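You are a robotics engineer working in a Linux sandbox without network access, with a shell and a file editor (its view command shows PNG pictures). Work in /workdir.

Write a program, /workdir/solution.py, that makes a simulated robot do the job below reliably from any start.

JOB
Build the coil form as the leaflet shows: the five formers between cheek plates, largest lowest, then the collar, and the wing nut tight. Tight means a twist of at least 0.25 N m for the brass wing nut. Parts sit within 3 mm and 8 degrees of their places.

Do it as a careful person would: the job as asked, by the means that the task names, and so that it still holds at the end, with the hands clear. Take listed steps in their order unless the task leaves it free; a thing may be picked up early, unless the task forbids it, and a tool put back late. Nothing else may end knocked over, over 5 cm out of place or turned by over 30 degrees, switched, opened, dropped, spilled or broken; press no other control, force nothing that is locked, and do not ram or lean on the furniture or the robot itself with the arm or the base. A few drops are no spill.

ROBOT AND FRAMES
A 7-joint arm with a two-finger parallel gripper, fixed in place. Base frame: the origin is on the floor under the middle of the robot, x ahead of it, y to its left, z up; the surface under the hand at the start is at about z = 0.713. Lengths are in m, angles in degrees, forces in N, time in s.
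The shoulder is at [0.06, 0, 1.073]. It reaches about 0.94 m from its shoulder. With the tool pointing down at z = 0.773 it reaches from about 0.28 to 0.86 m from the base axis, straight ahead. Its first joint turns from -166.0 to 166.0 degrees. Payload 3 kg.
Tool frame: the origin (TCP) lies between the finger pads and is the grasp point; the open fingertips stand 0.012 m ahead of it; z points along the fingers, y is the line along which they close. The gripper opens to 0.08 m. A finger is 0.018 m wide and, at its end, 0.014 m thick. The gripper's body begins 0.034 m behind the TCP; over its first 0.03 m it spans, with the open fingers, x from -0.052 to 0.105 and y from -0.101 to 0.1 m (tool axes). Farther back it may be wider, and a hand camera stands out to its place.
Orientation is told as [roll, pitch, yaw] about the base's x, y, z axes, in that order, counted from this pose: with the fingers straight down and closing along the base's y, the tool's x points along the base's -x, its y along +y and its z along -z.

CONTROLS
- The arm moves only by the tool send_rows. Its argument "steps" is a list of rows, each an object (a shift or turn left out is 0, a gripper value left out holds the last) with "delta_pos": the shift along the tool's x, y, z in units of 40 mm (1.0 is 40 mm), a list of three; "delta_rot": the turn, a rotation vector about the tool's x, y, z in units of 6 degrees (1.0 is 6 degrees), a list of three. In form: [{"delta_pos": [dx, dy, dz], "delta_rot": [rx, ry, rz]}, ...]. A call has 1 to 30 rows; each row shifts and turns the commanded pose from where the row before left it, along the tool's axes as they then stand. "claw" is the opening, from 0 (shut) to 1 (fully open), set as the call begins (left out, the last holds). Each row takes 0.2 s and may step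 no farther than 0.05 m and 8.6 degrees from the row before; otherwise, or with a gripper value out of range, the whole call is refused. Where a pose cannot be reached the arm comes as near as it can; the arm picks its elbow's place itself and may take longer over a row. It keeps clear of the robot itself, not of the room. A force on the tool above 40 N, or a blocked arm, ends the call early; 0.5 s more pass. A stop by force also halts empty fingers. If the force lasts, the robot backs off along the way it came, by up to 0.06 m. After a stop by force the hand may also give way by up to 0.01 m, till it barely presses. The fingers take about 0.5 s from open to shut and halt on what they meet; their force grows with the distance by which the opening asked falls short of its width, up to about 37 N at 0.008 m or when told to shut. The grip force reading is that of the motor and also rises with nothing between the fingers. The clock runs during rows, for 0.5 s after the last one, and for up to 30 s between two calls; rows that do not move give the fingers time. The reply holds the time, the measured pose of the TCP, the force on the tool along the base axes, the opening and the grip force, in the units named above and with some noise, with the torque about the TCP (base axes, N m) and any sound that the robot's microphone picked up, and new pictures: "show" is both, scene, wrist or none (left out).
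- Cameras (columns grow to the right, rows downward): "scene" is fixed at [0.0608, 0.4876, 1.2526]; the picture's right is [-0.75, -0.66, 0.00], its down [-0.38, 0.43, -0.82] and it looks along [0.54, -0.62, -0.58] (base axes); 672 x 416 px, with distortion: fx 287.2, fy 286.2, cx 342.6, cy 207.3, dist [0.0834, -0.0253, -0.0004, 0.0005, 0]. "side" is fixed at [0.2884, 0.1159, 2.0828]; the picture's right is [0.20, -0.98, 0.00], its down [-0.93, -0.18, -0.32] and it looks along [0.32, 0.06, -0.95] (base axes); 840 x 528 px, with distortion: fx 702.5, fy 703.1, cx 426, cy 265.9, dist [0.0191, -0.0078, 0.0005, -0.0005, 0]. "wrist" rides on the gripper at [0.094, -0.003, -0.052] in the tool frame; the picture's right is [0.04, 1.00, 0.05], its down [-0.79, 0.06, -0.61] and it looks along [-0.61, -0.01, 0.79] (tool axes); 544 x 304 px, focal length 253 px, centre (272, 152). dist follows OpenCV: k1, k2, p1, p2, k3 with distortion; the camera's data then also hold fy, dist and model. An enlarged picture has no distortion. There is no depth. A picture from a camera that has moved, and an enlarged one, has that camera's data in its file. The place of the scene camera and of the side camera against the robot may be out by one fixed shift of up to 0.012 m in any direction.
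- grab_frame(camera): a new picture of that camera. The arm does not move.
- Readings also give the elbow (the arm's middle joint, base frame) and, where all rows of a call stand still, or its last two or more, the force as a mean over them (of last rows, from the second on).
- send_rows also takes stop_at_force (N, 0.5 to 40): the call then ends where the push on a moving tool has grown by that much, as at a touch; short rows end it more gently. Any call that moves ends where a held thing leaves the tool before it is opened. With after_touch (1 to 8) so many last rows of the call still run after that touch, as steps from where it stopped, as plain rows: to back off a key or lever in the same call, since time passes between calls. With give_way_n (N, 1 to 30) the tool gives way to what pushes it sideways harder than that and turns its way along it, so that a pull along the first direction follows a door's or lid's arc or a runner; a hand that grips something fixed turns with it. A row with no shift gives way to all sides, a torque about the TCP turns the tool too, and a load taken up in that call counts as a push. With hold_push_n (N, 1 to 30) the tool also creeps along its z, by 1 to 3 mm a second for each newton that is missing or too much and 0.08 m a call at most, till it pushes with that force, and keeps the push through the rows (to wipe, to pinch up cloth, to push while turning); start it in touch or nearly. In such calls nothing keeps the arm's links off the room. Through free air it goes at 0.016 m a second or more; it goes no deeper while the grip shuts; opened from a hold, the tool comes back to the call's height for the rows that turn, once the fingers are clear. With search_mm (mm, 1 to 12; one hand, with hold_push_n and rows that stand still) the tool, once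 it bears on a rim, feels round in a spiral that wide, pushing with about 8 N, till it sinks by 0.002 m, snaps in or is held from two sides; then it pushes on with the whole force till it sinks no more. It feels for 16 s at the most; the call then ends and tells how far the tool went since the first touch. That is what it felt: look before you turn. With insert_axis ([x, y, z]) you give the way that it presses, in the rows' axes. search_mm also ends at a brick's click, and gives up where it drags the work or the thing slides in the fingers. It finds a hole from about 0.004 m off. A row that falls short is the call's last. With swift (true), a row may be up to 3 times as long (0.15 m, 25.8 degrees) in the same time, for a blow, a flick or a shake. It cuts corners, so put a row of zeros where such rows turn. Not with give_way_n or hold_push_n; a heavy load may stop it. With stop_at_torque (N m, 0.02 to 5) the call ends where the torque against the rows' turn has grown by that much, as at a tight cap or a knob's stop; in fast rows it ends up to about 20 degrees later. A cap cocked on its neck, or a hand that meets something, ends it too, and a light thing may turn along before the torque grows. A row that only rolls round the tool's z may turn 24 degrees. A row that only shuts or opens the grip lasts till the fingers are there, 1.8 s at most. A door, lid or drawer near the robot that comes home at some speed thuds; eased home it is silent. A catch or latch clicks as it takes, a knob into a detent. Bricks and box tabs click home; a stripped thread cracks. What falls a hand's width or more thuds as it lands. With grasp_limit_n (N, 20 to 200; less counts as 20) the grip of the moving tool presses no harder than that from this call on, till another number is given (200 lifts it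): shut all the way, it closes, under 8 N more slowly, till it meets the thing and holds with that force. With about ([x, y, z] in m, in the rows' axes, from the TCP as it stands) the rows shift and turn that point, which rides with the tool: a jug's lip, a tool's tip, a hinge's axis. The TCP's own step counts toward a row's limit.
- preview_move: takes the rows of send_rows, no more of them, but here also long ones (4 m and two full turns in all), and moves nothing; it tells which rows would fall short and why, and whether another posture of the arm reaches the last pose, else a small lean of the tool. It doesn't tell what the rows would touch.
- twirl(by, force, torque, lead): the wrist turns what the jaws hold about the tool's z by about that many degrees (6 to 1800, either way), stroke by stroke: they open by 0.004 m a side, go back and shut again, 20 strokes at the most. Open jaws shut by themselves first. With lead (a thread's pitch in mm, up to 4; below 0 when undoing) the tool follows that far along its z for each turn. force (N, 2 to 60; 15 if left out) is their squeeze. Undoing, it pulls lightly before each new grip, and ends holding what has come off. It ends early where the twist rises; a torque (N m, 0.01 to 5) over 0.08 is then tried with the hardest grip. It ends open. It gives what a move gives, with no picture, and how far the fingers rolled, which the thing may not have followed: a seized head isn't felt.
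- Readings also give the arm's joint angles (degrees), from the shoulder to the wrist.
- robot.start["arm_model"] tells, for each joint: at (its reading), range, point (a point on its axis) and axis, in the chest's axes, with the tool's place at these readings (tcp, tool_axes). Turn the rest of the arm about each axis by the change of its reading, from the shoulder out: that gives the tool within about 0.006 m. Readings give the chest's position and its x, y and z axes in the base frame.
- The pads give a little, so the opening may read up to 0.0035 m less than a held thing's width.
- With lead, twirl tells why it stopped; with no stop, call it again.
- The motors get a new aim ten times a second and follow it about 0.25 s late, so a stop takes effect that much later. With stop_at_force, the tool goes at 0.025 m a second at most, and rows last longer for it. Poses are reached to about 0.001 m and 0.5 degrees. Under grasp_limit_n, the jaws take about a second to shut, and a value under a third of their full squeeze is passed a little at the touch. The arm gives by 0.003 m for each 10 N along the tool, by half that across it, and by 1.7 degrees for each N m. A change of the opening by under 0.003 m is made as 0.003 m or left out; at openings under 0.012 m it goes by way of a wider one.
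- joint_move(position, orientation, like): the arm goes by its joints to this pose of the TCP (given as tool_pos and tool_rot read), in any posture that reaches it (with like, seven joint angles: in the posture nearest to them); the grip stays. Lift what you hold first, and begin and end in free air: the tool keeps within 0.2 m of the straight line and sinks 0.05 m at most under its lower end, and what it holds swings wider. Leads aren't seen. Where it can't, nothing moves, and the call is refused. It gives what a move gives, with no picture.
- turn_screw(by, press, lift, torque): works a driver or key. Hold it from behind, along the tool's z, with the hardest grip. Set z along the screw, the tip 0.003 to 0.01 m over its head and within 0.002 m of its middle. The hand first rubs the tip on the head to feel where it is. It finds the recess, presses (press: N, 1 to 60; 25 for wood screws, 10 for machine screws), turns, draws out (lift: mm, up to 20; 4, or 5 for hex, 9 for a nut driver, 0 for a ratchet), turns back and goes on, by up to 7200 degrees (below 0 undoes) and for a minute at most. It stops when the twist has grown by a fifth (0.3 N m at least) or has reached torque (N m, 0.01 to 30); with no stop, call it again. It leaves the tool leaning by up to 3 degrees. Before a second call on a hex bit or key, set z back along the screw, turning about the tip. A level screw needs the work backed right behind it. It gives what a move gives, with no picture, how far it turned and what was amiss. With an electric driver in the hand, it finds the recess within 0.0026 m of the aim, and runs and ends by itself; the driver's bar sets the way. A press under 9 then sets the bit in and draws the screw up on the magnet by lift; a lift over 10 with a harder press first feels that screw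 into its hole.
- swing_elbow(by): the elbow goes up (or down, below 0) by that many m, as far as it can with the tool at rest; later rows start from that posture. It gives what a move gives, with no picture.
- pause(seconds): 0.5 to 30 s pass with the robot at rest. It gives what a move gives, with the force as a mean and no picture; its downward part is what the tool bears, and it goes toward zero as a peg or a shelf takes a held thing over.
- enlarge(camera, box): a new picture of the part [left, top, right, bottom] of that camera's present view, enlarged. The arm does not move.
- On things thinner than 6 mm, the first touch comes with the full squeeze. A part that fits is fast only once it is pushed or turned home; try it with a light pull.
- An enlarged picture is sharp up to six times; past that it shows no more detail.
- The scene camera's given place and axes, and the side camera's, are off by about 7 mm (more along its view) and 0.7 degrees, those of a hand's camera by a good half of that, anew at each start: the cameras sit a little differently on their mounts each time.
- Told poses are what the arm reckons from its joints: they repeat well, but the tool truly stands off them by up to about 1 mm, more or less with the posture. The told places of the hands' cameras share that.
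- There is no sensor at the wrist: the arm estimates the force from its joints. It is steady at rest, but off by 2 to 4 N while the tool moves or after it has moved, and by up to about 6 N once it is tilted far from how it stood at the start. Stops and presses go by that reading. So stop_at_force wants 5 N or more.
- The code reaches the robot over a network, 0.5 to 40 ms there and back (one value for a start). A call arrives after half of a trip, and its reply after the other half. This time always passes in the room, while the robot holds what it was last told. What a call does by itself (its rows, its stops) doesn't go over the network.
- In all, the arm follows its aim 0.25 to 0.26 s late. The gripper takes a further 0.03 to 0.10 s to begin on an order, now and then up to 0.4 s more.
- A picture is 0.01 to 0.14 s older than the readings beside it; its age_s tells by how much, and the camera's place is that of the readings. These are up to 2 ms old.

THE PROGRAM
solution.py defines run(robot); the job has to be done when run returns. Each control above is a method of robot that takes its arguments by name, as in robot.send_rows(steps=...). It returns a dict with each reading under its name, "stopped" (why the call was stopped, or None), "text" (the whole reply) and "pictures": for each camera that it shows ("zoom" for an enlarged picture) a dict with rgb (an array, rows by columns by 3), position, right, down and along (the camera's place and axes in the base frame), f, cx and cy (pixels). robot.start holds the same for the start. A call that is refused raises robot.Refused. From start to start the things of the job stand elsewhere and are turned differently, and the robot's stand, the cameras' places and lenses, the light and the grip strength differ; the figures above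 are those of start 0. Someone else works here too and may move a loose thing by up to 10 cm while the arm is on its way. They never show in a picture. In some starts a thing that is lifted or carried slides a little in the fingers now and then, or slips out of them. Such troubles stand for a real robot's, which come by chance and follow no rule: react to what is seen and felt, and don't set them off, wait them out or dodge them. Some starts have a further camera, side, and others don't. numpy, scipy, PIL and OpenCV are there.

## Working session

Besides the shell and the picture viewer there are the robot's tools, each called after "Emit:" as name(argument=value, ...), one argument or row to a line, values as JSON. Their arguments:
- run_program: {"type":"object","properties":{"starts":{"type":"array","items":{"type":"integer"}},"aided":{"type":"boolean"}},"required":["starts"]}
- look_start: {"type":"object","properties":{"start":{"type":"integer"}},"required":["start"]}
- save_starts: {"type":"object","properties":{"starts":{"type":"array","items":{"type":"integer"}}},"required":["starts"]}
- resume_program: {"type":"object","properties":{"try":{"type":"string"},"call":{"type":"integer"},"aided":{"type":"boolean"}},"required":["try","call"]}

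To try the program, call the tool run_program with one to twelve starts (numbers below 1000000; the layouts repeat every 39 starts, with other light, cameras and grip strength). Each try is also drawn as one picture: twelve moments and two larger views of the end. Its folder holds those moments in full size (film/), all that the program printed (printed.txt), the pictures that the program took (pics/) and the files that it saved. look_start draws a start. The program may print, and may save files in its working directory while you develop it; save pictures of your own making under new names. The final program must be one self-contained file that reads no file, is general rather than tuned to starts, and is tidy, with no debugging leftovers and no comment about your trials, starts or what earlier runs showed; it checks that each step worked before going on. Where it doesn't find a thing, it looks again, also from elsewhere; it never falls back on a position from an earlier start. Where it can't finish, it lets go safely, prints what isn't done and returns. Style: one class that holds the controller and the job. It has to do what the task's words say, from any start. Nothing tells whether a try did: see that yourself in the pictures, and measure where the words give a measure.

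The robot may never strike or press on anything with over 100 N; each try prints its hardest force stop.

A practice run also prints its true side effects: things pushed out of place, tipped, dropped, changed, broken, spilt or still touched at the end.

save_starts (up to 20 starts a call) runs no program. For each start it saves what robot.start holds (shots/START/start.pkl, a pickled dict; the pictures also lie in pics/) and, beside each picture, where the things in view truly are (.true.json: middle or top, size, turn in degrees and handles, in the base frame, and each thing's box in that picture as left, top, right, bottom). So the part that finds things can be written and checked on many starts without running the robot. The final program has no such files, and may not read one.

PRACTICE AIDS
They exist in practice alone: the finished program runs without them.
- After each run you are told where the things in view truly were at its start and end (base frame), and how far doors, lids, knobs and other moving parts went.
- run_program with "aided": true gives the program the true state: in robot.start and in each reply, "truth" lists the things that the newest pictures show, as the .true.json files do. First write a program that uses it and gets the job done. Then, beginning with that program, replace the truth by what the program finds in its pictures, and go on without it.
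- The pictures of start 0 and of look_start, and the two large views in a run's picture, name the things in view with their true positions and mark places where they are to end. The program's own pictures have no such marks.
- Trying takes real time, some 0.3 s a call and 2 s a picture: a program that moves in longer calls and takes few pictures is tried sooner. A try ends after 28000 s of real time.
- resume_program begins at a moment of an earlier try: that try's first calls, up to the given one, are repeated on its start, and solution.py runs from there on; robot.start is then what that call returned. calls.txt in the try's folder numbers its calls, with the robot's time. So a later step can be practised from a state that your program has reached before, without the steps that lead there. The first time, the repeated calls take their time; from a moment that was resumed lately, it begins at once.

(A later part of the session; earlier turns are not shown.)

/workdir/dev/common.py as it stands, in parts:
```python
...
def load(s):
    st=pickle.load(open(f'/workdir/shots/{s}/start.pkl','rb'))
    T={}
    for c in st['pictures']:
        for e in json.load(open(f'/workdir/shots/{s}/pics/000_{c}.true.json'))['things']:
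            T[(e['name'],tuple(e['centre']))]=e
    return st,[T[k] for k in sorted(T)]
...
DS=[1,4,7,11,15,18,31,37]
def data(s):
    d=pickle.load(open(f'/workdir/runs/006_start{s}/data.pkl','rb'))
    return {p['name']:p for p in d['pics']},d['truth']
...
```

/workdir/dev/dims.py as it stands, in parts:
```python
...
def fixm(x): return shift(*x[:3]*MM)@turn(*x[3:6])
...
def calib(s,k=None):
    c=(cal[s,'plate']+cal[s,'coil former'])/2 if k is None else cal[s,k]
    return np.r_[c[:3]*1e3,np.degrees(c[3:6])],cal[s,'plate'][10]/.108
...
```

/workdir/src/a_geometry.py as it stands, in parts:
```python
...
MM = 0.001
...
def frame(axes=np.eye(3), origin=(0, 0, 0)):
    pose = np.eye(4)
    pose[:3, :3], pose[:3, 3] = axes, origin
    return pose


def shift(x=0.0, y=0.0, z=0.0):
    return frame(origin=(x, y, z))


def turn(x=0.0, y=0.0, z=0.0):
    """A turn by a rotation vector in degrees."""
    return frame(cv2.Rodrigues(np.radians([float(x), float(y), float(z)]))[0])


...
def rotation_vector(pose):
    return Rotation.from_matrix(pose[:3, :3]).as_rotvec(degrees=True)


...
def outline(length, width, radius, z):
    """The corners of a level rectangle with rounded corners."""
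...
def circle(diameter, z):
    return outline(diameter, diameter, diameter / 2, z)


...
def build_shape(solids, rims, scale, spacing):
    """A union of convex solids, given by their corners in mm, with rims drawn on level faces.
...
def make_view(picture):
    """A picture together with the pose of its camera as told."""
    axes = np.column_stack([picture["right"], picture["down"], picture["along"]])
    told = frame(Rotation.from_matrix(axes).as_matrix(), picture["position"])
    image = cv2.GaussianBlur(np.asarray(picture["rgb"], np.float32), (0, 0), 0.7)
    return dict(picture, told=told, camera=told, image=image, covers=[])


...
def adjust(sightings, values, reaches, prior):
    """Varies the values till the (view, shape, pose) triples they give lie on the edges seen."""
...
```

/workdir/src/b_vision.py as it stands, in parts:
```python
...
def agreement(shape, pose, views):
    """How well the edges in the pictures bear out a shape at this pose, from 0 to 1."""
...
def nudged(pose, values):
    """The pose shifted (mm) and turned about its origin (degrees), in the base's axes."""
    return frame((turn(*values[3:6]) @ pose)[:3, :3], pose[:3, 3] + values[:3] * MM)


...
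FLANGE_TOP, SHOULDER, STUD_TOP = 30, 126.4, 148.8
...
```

View /workdir/dev/a.png

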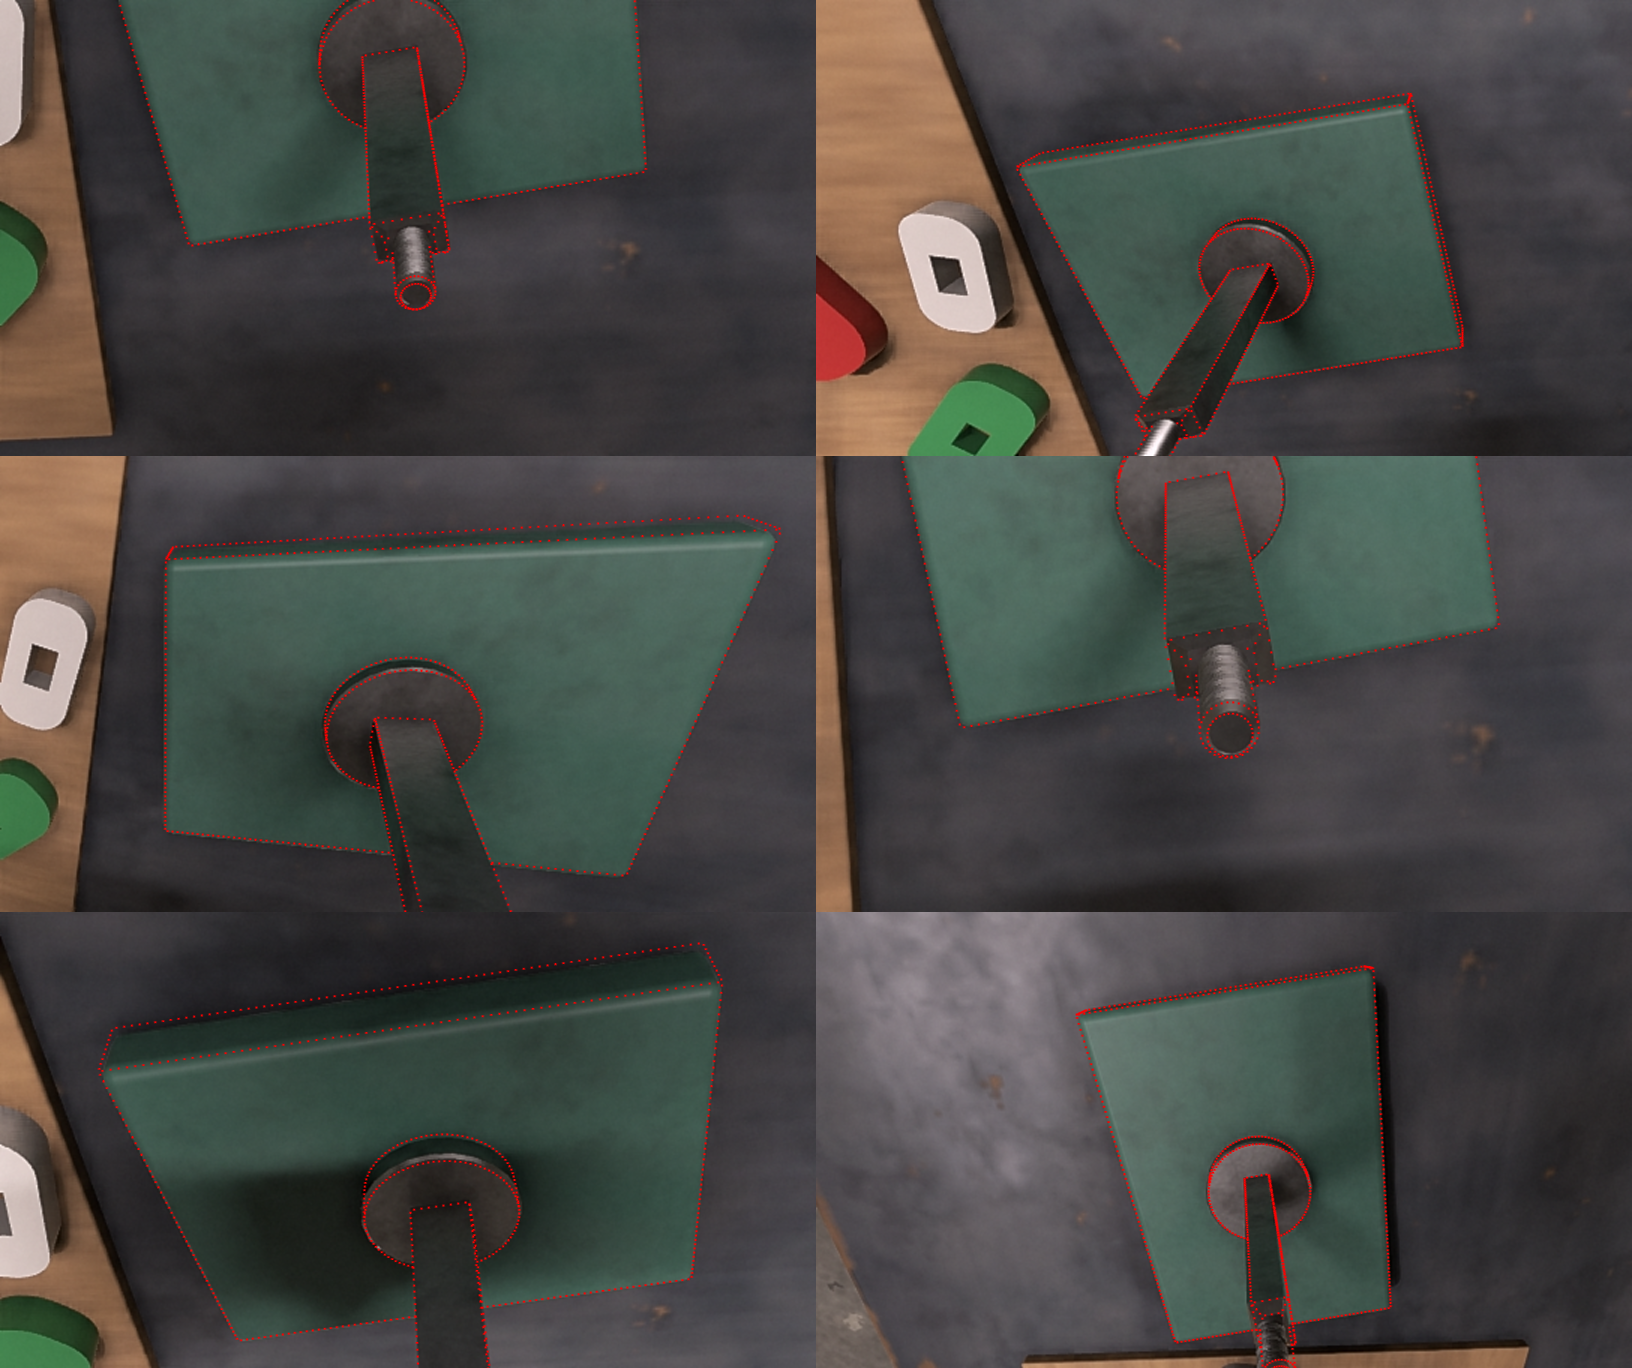

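```bash
cd /workdir; cat > dev/t3.py <<'E'
import os; os.environ['OPENBLAS_NUM_THREADS']='1'
import sys,time,pickle; sys.path[:0]=['/workdir/dev']
from common import load,data,DS,montage,lab
from dims import calib,draw
exec(open('/workdir/src/a_geometry.py').read()+open('/workdir/src/b_vision.py').read())
np.set_printoptions(suppress=True,linewidth=200,precision=2)
def arb(r,fd=43,top=148.8,H=20):
    base=[outline(150-2*r*(1-np.cos(a)),110-2*r*(1-np.cos(a)),0,H/2+sg*(H/2-r+r*np.sin(a))) for a in np.radians([0,22.5,45,67.5,90]) for sg in(1,-1)]
    return build_shape([base,[circle(fd, H), circle(fd, 29.2),circle(fd-1.6,30)],
        [outline(16, 10, 0, FLANGE_TOP), outline(16, 10, 0, SHOULDER), outline(10.6, 5.4, 0, 129.4)],
        [circle(8, SHOULDER), circle(8, top - 1.3), circle(6.1, top)]], [], 1, 2)
for s in (4,15):
    d=pickle.load(open(f'/workdir/runs/008_start{s}/data.pkl','rb')); V=[dict(make_view(v),covers=v['covers']) for v in d['views']]
    print(s,calib(s),d['arbor'][2,3],[e for e in load(s)[1] if 'arbor' in e['name']][0])
    for a in [(1.5,),(2,),(2.5,),(3,),(3.5,),(2.5,42.4),(2.5,43.6),(2.5,43,148.5),(2.5,43,149.1)]:
        sh=arb(*a)
        def S(t):
            m=d['mount']@nudged(np.eye(4),t[:6]); P=nudged(d['arbor'],np.r_[t[6:9],0,0,t[9]])@frame(np.eye(3)*(d['scale']+t[10]/100))
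            return [(dict(v,camera=v['told']@m),sh,P) for v in V]
        t=time.time();x=adjust(S,np.zeros(11),(1.5,.8,.5,.5),lambda t:t/5)
        m=d['mount']@nudged(np.eye(4),x[:6])
        print(a,m[:3,3]*1e3,rotation_vector(m),x[6:10],'%.4f'%(d['scale']+x[10]/100),'%.3f'%np.mean([agreement(b,c,[a]) for a,b,c in S(x)]),'%.1f'%(time.time()-t))
E
python dev/t3.py
```

```text
4 (array([ 0.56, -3.63,  6.29, -0.4 ,  0.17,  0.08]), np.float64(1.0213994952039334)) 0.7019474553522509 {'name': 'former arbor', 'centre': [0.524, 0.469, 0.777], 'size': [0.112, 0.153, 0.152], 'yaw': -129.0, 'tilt': 0, 'foot_top_z': [0.701, 0.852], 'box': [433, 227, 558, 340]}
(1.5,) [ 0.2  -1.54  6.36] [-0.06  0.24  0.03] [ 0.12  0.02  0.64 -0.1 ] 1.0123 0.699 0.8
(2,) [ 0.28 -1.34  6.33] [-0.03  0.23  0.04] [ 0.14  0.02  0.82 -0.12] 1.0138 0.693 0.8
(2.5,) [ 0.31 -1.05  6.23] [0.02 0.22 0.04] [ 0.15  0.    1.03 -0.12] 1.0153 0.689 0.8
(3,) [ 0.33 -0.79  6.12] [0.06 0.22 0.04] [ 0.15 -0.01  1.24 -0.11] 1.0169 0.685 0.7
(3.5,) [ 0.35 -0.65  6.1 ] [0.09 0.22 0.04] [ 0.14 -0.01  1.36 -0.1 ] 1.0184 0.681 0.7
(2.5, 42.4) [ 0.36 -1.01  6.21] [0.03 0.22 0.05] [ 0.11 -0.01  0.99 -0.12] 1.0159 0.682 0.7
(2.5, 43.6) [ 0.29 -1.    6.23] [0.03 0.24 0.02] [ 0.13  0.05  1.15 -0.08] 1.0146 0.695 0.7
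(2.5, 43, 148.5) [ 0.31 -1.11  6.26] [0.01 0.23 0.04] [ 0.15  0.01  1.04 -0.12] 1.0152 0.690 0.7
(2.5, 43, 149.1) [ 0.32 -1.08  6.25] [0.02 0.22 0.04] [ 0.15  0.    1.03 -0.12] 1.0153 0.688 0.8
15 (array([-1.42, -0.39, -6.18, -0.52, -0.06,  0.46]), np.float64(0.9287516285589581)) 0.7033411354863568 {'name': 'former arbor', 'centre': [0.496, 0.498, 0.772], 'size': [0.102, 0.14, 0.138], 'yaw': -161.0, 'tilt': 0, 'foot_top_z': [0.702, 0.841], 'box': [388, 219, 466, 285]}
(1.5,) [-1.63  0.22 -6.74] [-0.42 -0.01  0.22] [ 0.04 -0.03  0.37 -0.04] 0.9230 0.726 0.8
(2,) [-1.61  0.46 -6.8 ] [-0.37 -0.02  0.24] [ 0.05 -0.03  0.55 -0.06] 0.9239 0.723 0.8
(2.5,) [-1.59  0.69 -6.87] [-0.32 -0.02  0.26] [ 0.07 -0.04  0.72 -0.08] 0.9248 0.719 0.8
(3,) [-1.56  0.89 -6.92] [-0.28 -0.03  0.29] [ 0.09 -0.05  0.87 -0.1 ] 0.9256 0.715 0.8
(3.5,) [-1.54  1.1  -6.95] [-0.24 -0.04  0.31] [ 0.12 -0.05  0.98 -0.12] 0.9265 0.712 0.8
(2.5, 42.4) [-1.62  0.73 -6.89] [-0.31 -0.02  0.26] [ 0.06 -0.03  0.55 -0.07] 0.9261 0.712 0.8
(2.5, 43.6) [-1.57  0.67 -6.87] [-0.32 -0.03  0.28] [ 0.07 -0.06  0.75 -0.1 ] 0.9244 0.724 0.8
(2.5, 43, 148.5) [-1.6   0.62 -6.85] [-0.33 -0.02  0.26] [ 0.06 -0.04  0.71 -0.08] 0.9249 0.721 0.8
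(2.5, 43, 149.1) [-1.59  0.78 -6.89] [-0.3  -0.02  0.27] [ 0.07 -0.04  0.72 -0.09] 0.9248 0.717 0.8
```

```bash
cd /workdir; sed -i 's/for a in \[(1.5,).*/for a in [(3,44,148.8,22),(3,44,148.8,23),(3,44,148.8,24),(4,44,148.8,22),(4,44,148.8,23),(4,44,148.8,24),(3,43,148.8,22),(2,44,148.8,22)]:/' dev/t3.py; python dev/t3.py | cut -c1-150
```

```text
4 (array([ 0.56, -3.63,  6.29, -0.4 ,  0.17,  0.08]), np.float64(1.0213994952039334)) 0.7019474553522509 {'name': 'former arbor', 'centre': [0.524, 0.
(3, 44, 148.8, 22) [-0.13 -2.07  6.53] [-0.12  0.32 -0.03] [ 0.11  0.06 -0.68 -0.03] 1.0133 0.720 0.8
(3, 44, 148.8, 23) [-0.21 -2.77  6.55] [-0.26  0.34 -0.1 ] [ 0.1   0.07 -1.19 -0.02] 1.0117 0.713 0.8
(3, 44, 148.8, 24) [ 0.   -3.09  6.55] [-0.36  0.3  -0.11] [ 0.05  0.08 -1.28 -0.02] 1.0086 0.698 0.8
(4, 44, 148.8, 22) [-0.   -1.72  6.57] [-0.05  0.29  0.01] [ 0.09  0.04 -0.5  -0.07] 1.0164 0.713 0.8
(4, 44, 148.8, 23) [-0.19 -2.29  6.54] [-0.16  0.33 -0.05] [ 0.12  0.06 -1.08 -0.04] 1.0146 0.718 0.8
(4, 44, 148.8, 24) [-0.08 -2.75  6.57] [-0.29  0.31 -0.12] [ 0.09  0.11 -1.01  0.  ] 1.0110 0.712 0.8
(3, 43, 148.8, 22) [-0.1  -1.88  6.53] [-0.09  0.3   0.02] [ 0.12  0.01 -0.81 -0.07] 1.0145 0.706 0.8
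(2, 44, 148.8, 22) [-0.25 -2.59  6.53] [-0.23  0.34 -0.08] [ 0.1   0.07 -0.84 -0.03] 1.0105 0.717 0.8
15 (array([-1.42, -0.39, -6.18, -0.52, -0.06,  0.46]), np.float64(0.9287516285589581)) 0.7033411354863568 {'name': 'former arbor', 'centre': [0.496, 0
(3, 44, 148.8, 22) [-1.67 -0.4  -6.63] [-0.53 -0.01  0.19] [ 0.01 -0.03 -0.56 -0.01] 0.9242 0.734 0.8
(3, 44, 148.8, 23) [-1.69 -0.88 -6.55] [-0.64 -0.    0.2 ] [ 0.02 -0.04 -1.13 -0.02] 0.9224 0.712 0.8
(3, 44, 148.8, 24) [-1.76 -1.63 -6.42] [-0.81  0.02  0.25] [ 0.04 -0.04 -1.64 -0.09] 0.9206 0.696 0.8
(4, 44, 148.8, 22) [-1.65  0.05 -6.71] [-0.43 -0.01  0.22] [ 0.03 -0.04 -0.32 -0.04] 0.9258 0.736 0.8
(4, 44, 148.8, 23) [-1.69 -0.53 -6.62] [-0.56 -0.    0.2 ] [ 0.02 -0.03 -0.88 -0.01] 0.9249 0.730 0.8
(4, 44, 148.8, 24) [-1.7  -1.11 -6.51] [-0.68  0.    0.22] [ 0.03 -0.04 -1.58 -0.04] 0.9233 0.706 0.8
(3, 43, 148.8, 22) [-1.69 -0.36 -6.65] [-0.53  0.    0.18] [ 0.01 -0.01 -0.69 -0.  ] 0.9252 0.725 0.8
(2, 44, 148.8, 22) [-1.68 -0.8  -6.57] [-0.62 -0.01  0.2 ] [ 0.01 -0.03 -0.84 -0.01] 0.9222 0.721 0.8
```

```bash
cd /workdir; cat > dev/t4.py <<'E'
import os; os.environ['OPENBLAS_NUM_THREADS']='1'
import sys,time,pickle; sys.path[:0]=['/workdir/dev']
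from common import load,data,DS,montage,lab
from dims import calib,draw,fixm
exec(open('/workdir/src/a_geometry.py').read()+open('/workdir/src/b_vision.py').read())
np.set_printoptions(suppress=True,linewidth=200,precision=2)
def arb(r,fd=44,top=148.8,H=22):
    base=[outline(150-2*r*(1-np.cos(a)),110-2*r*(1-np.cos(a)),0,H/2+sg*(H/2-r+r*np.sin(a))) for a in np.radians([0,30,60,90]) for sg in(1,-1)]
    return build_shape([base,[circle(fd, H), circle(fd, 29.2),circle(fd-1.6,30)],
        [outline(16, 10, 0, FLANGE_TOP), outline(16, 10, 0, SHOULDER), outline(10.6, 5.4, 0, 129.4)],
        [circle(8, SHOULDER), circle(8, top - 1.3), circle(6.1, top)]], [], 1, 2)
sh=arb(3); P=sh['edges'][:,0]/MM; rr=np.hypot(P[:,0],P[:,1])
G=[(rr>40)&(P[:,2]>11),(rr>40)&(P[:,2]<=11),(rr<30)&(rr>15),(rr<15)&(P[:,2]<130),(rr<15)&(P[:,2]>=130)]
SH=[dict(sh,edges=sh['edges'][g]) for g in G]
R=[]
for s in DS:
    D,T=data(s); f0,sc=calib(s); e=[e for e in T if 'arbor' in e['name']][0]
    V=[make_view(D[k]) for k in D if k[:3]=='arb' and 'z' in k]
    if s in(4,15): V+=[dict(make_view(v),covers=v['covers']) for v in pickle.load(open(f'/workdir/runs/008_start{s}/data.pkl','rb'))['views']]
    P0=shift(*e['centre'][:2],e['centre'][2]-.0744*sc)@turn(z=e['yaw']+90)
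    def S(t):
        m=fixm(f0+t[:6]); P=nudged(P0,np.r_[t[6:9],0,0,t[9]])@frame(np.eye(3)*sc); d=t[10:]
        A=[frame(np.diag([1+d[0]/150,1+d[1]/110,1]),[0,0,d[2]*MM]),shift(z=d[3]*MM),frame(np.diag([1+d[4]/44]*2+[1]),[0,0,d[5]*MM]),shift(z=d[6]*MM),np.eye(4)]
        return [(dict(v,camera=v['told']@m),h,P@a) for v in V for h,a in zip(SH,A)]
    x=adjust(S,np.zeros(17),(2,1,.6,.5),lambda t:t*np.r_[[5]*3,20,20,3,[.1]*4,[.5]*7])
    print(s,x[:6],x[6:10],x[10:]); R.append(x)
print(np.median(R,0),np.std(R,0))
E
python dev/t4.py
```

```text
1 [ 0.25  0.16  0.33  0.12 -0.15  0.07] [-0.23  0.4  -0.35  0.07] [ 0.14 -0.26 -1.    3.35 -0.18 -0.04 -0.12]
4 [-0.33  0.55 -0.05  0.08  0.1  -0.2 ] [ 0.53 -0.78 -0.36 -0.29] [-0.6  -0.36 -0.09  4.03 -0.16  0.41  0.02]
7 [-0.57 -0.14  0.15 -0.01  0.17 -0.21] [ 0.69  0.01 -0.03  0.56] [-0.04 -0.21 -0.58  3.23 -0.11  0.63 -0.06]
11 [ 0.23  0.15 -0.88  0.08  0.01 -0.16] [-0.63 -0.17 -0.63 -0.49] [-0.55 -0.19 -0.24  5.14 -0.17  0.94  0.04]
15 [-0.16  0.37 -0.55  0.07  0.05 -0.27] [ 0.3   0.01 -0.29 -0.1 ] [-0.46 -0.64 -0.14  3.39 -0.16  0.18 -0.05]
18 [ 0.33  0.01 -0.28 -0.03 -0.11  0.22] [-0.8   0.23 -0.29  0.13] [-0.08 -0.26 -0.57  3.67 -0.36  0.29  0.03]
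31 [-0.08  0.03  0.13  0.11  0.   -0.22] [ 0.43 -0.39 -0.5   0.46] [-0.96 -1.05 -0.68  2.1  -0.38 -0.26 -0.2 ]
37 [ 0.46 -0.21 -0.02  0.04 -0.11  0.13] [ 0.63 -0.02 -0.18 -0.24] [ 0.05 -0.22 -0.97  2.22  0.03 -0.24 -0.21]
[ 0.07  0.09 -0.04  0.08  0.01 -0.18  0.36 -0.01 -0.32 -0.02 -0.27 -0.26 -0.57  3.37 -0.17  0.23 -0.06] [0.34 0.24 0.38 0.05 0.11 0.18 0.55 0.34 0.17 0.34 0.36 0.28 0.33 0.91 0.12 0.39 0.09]
```

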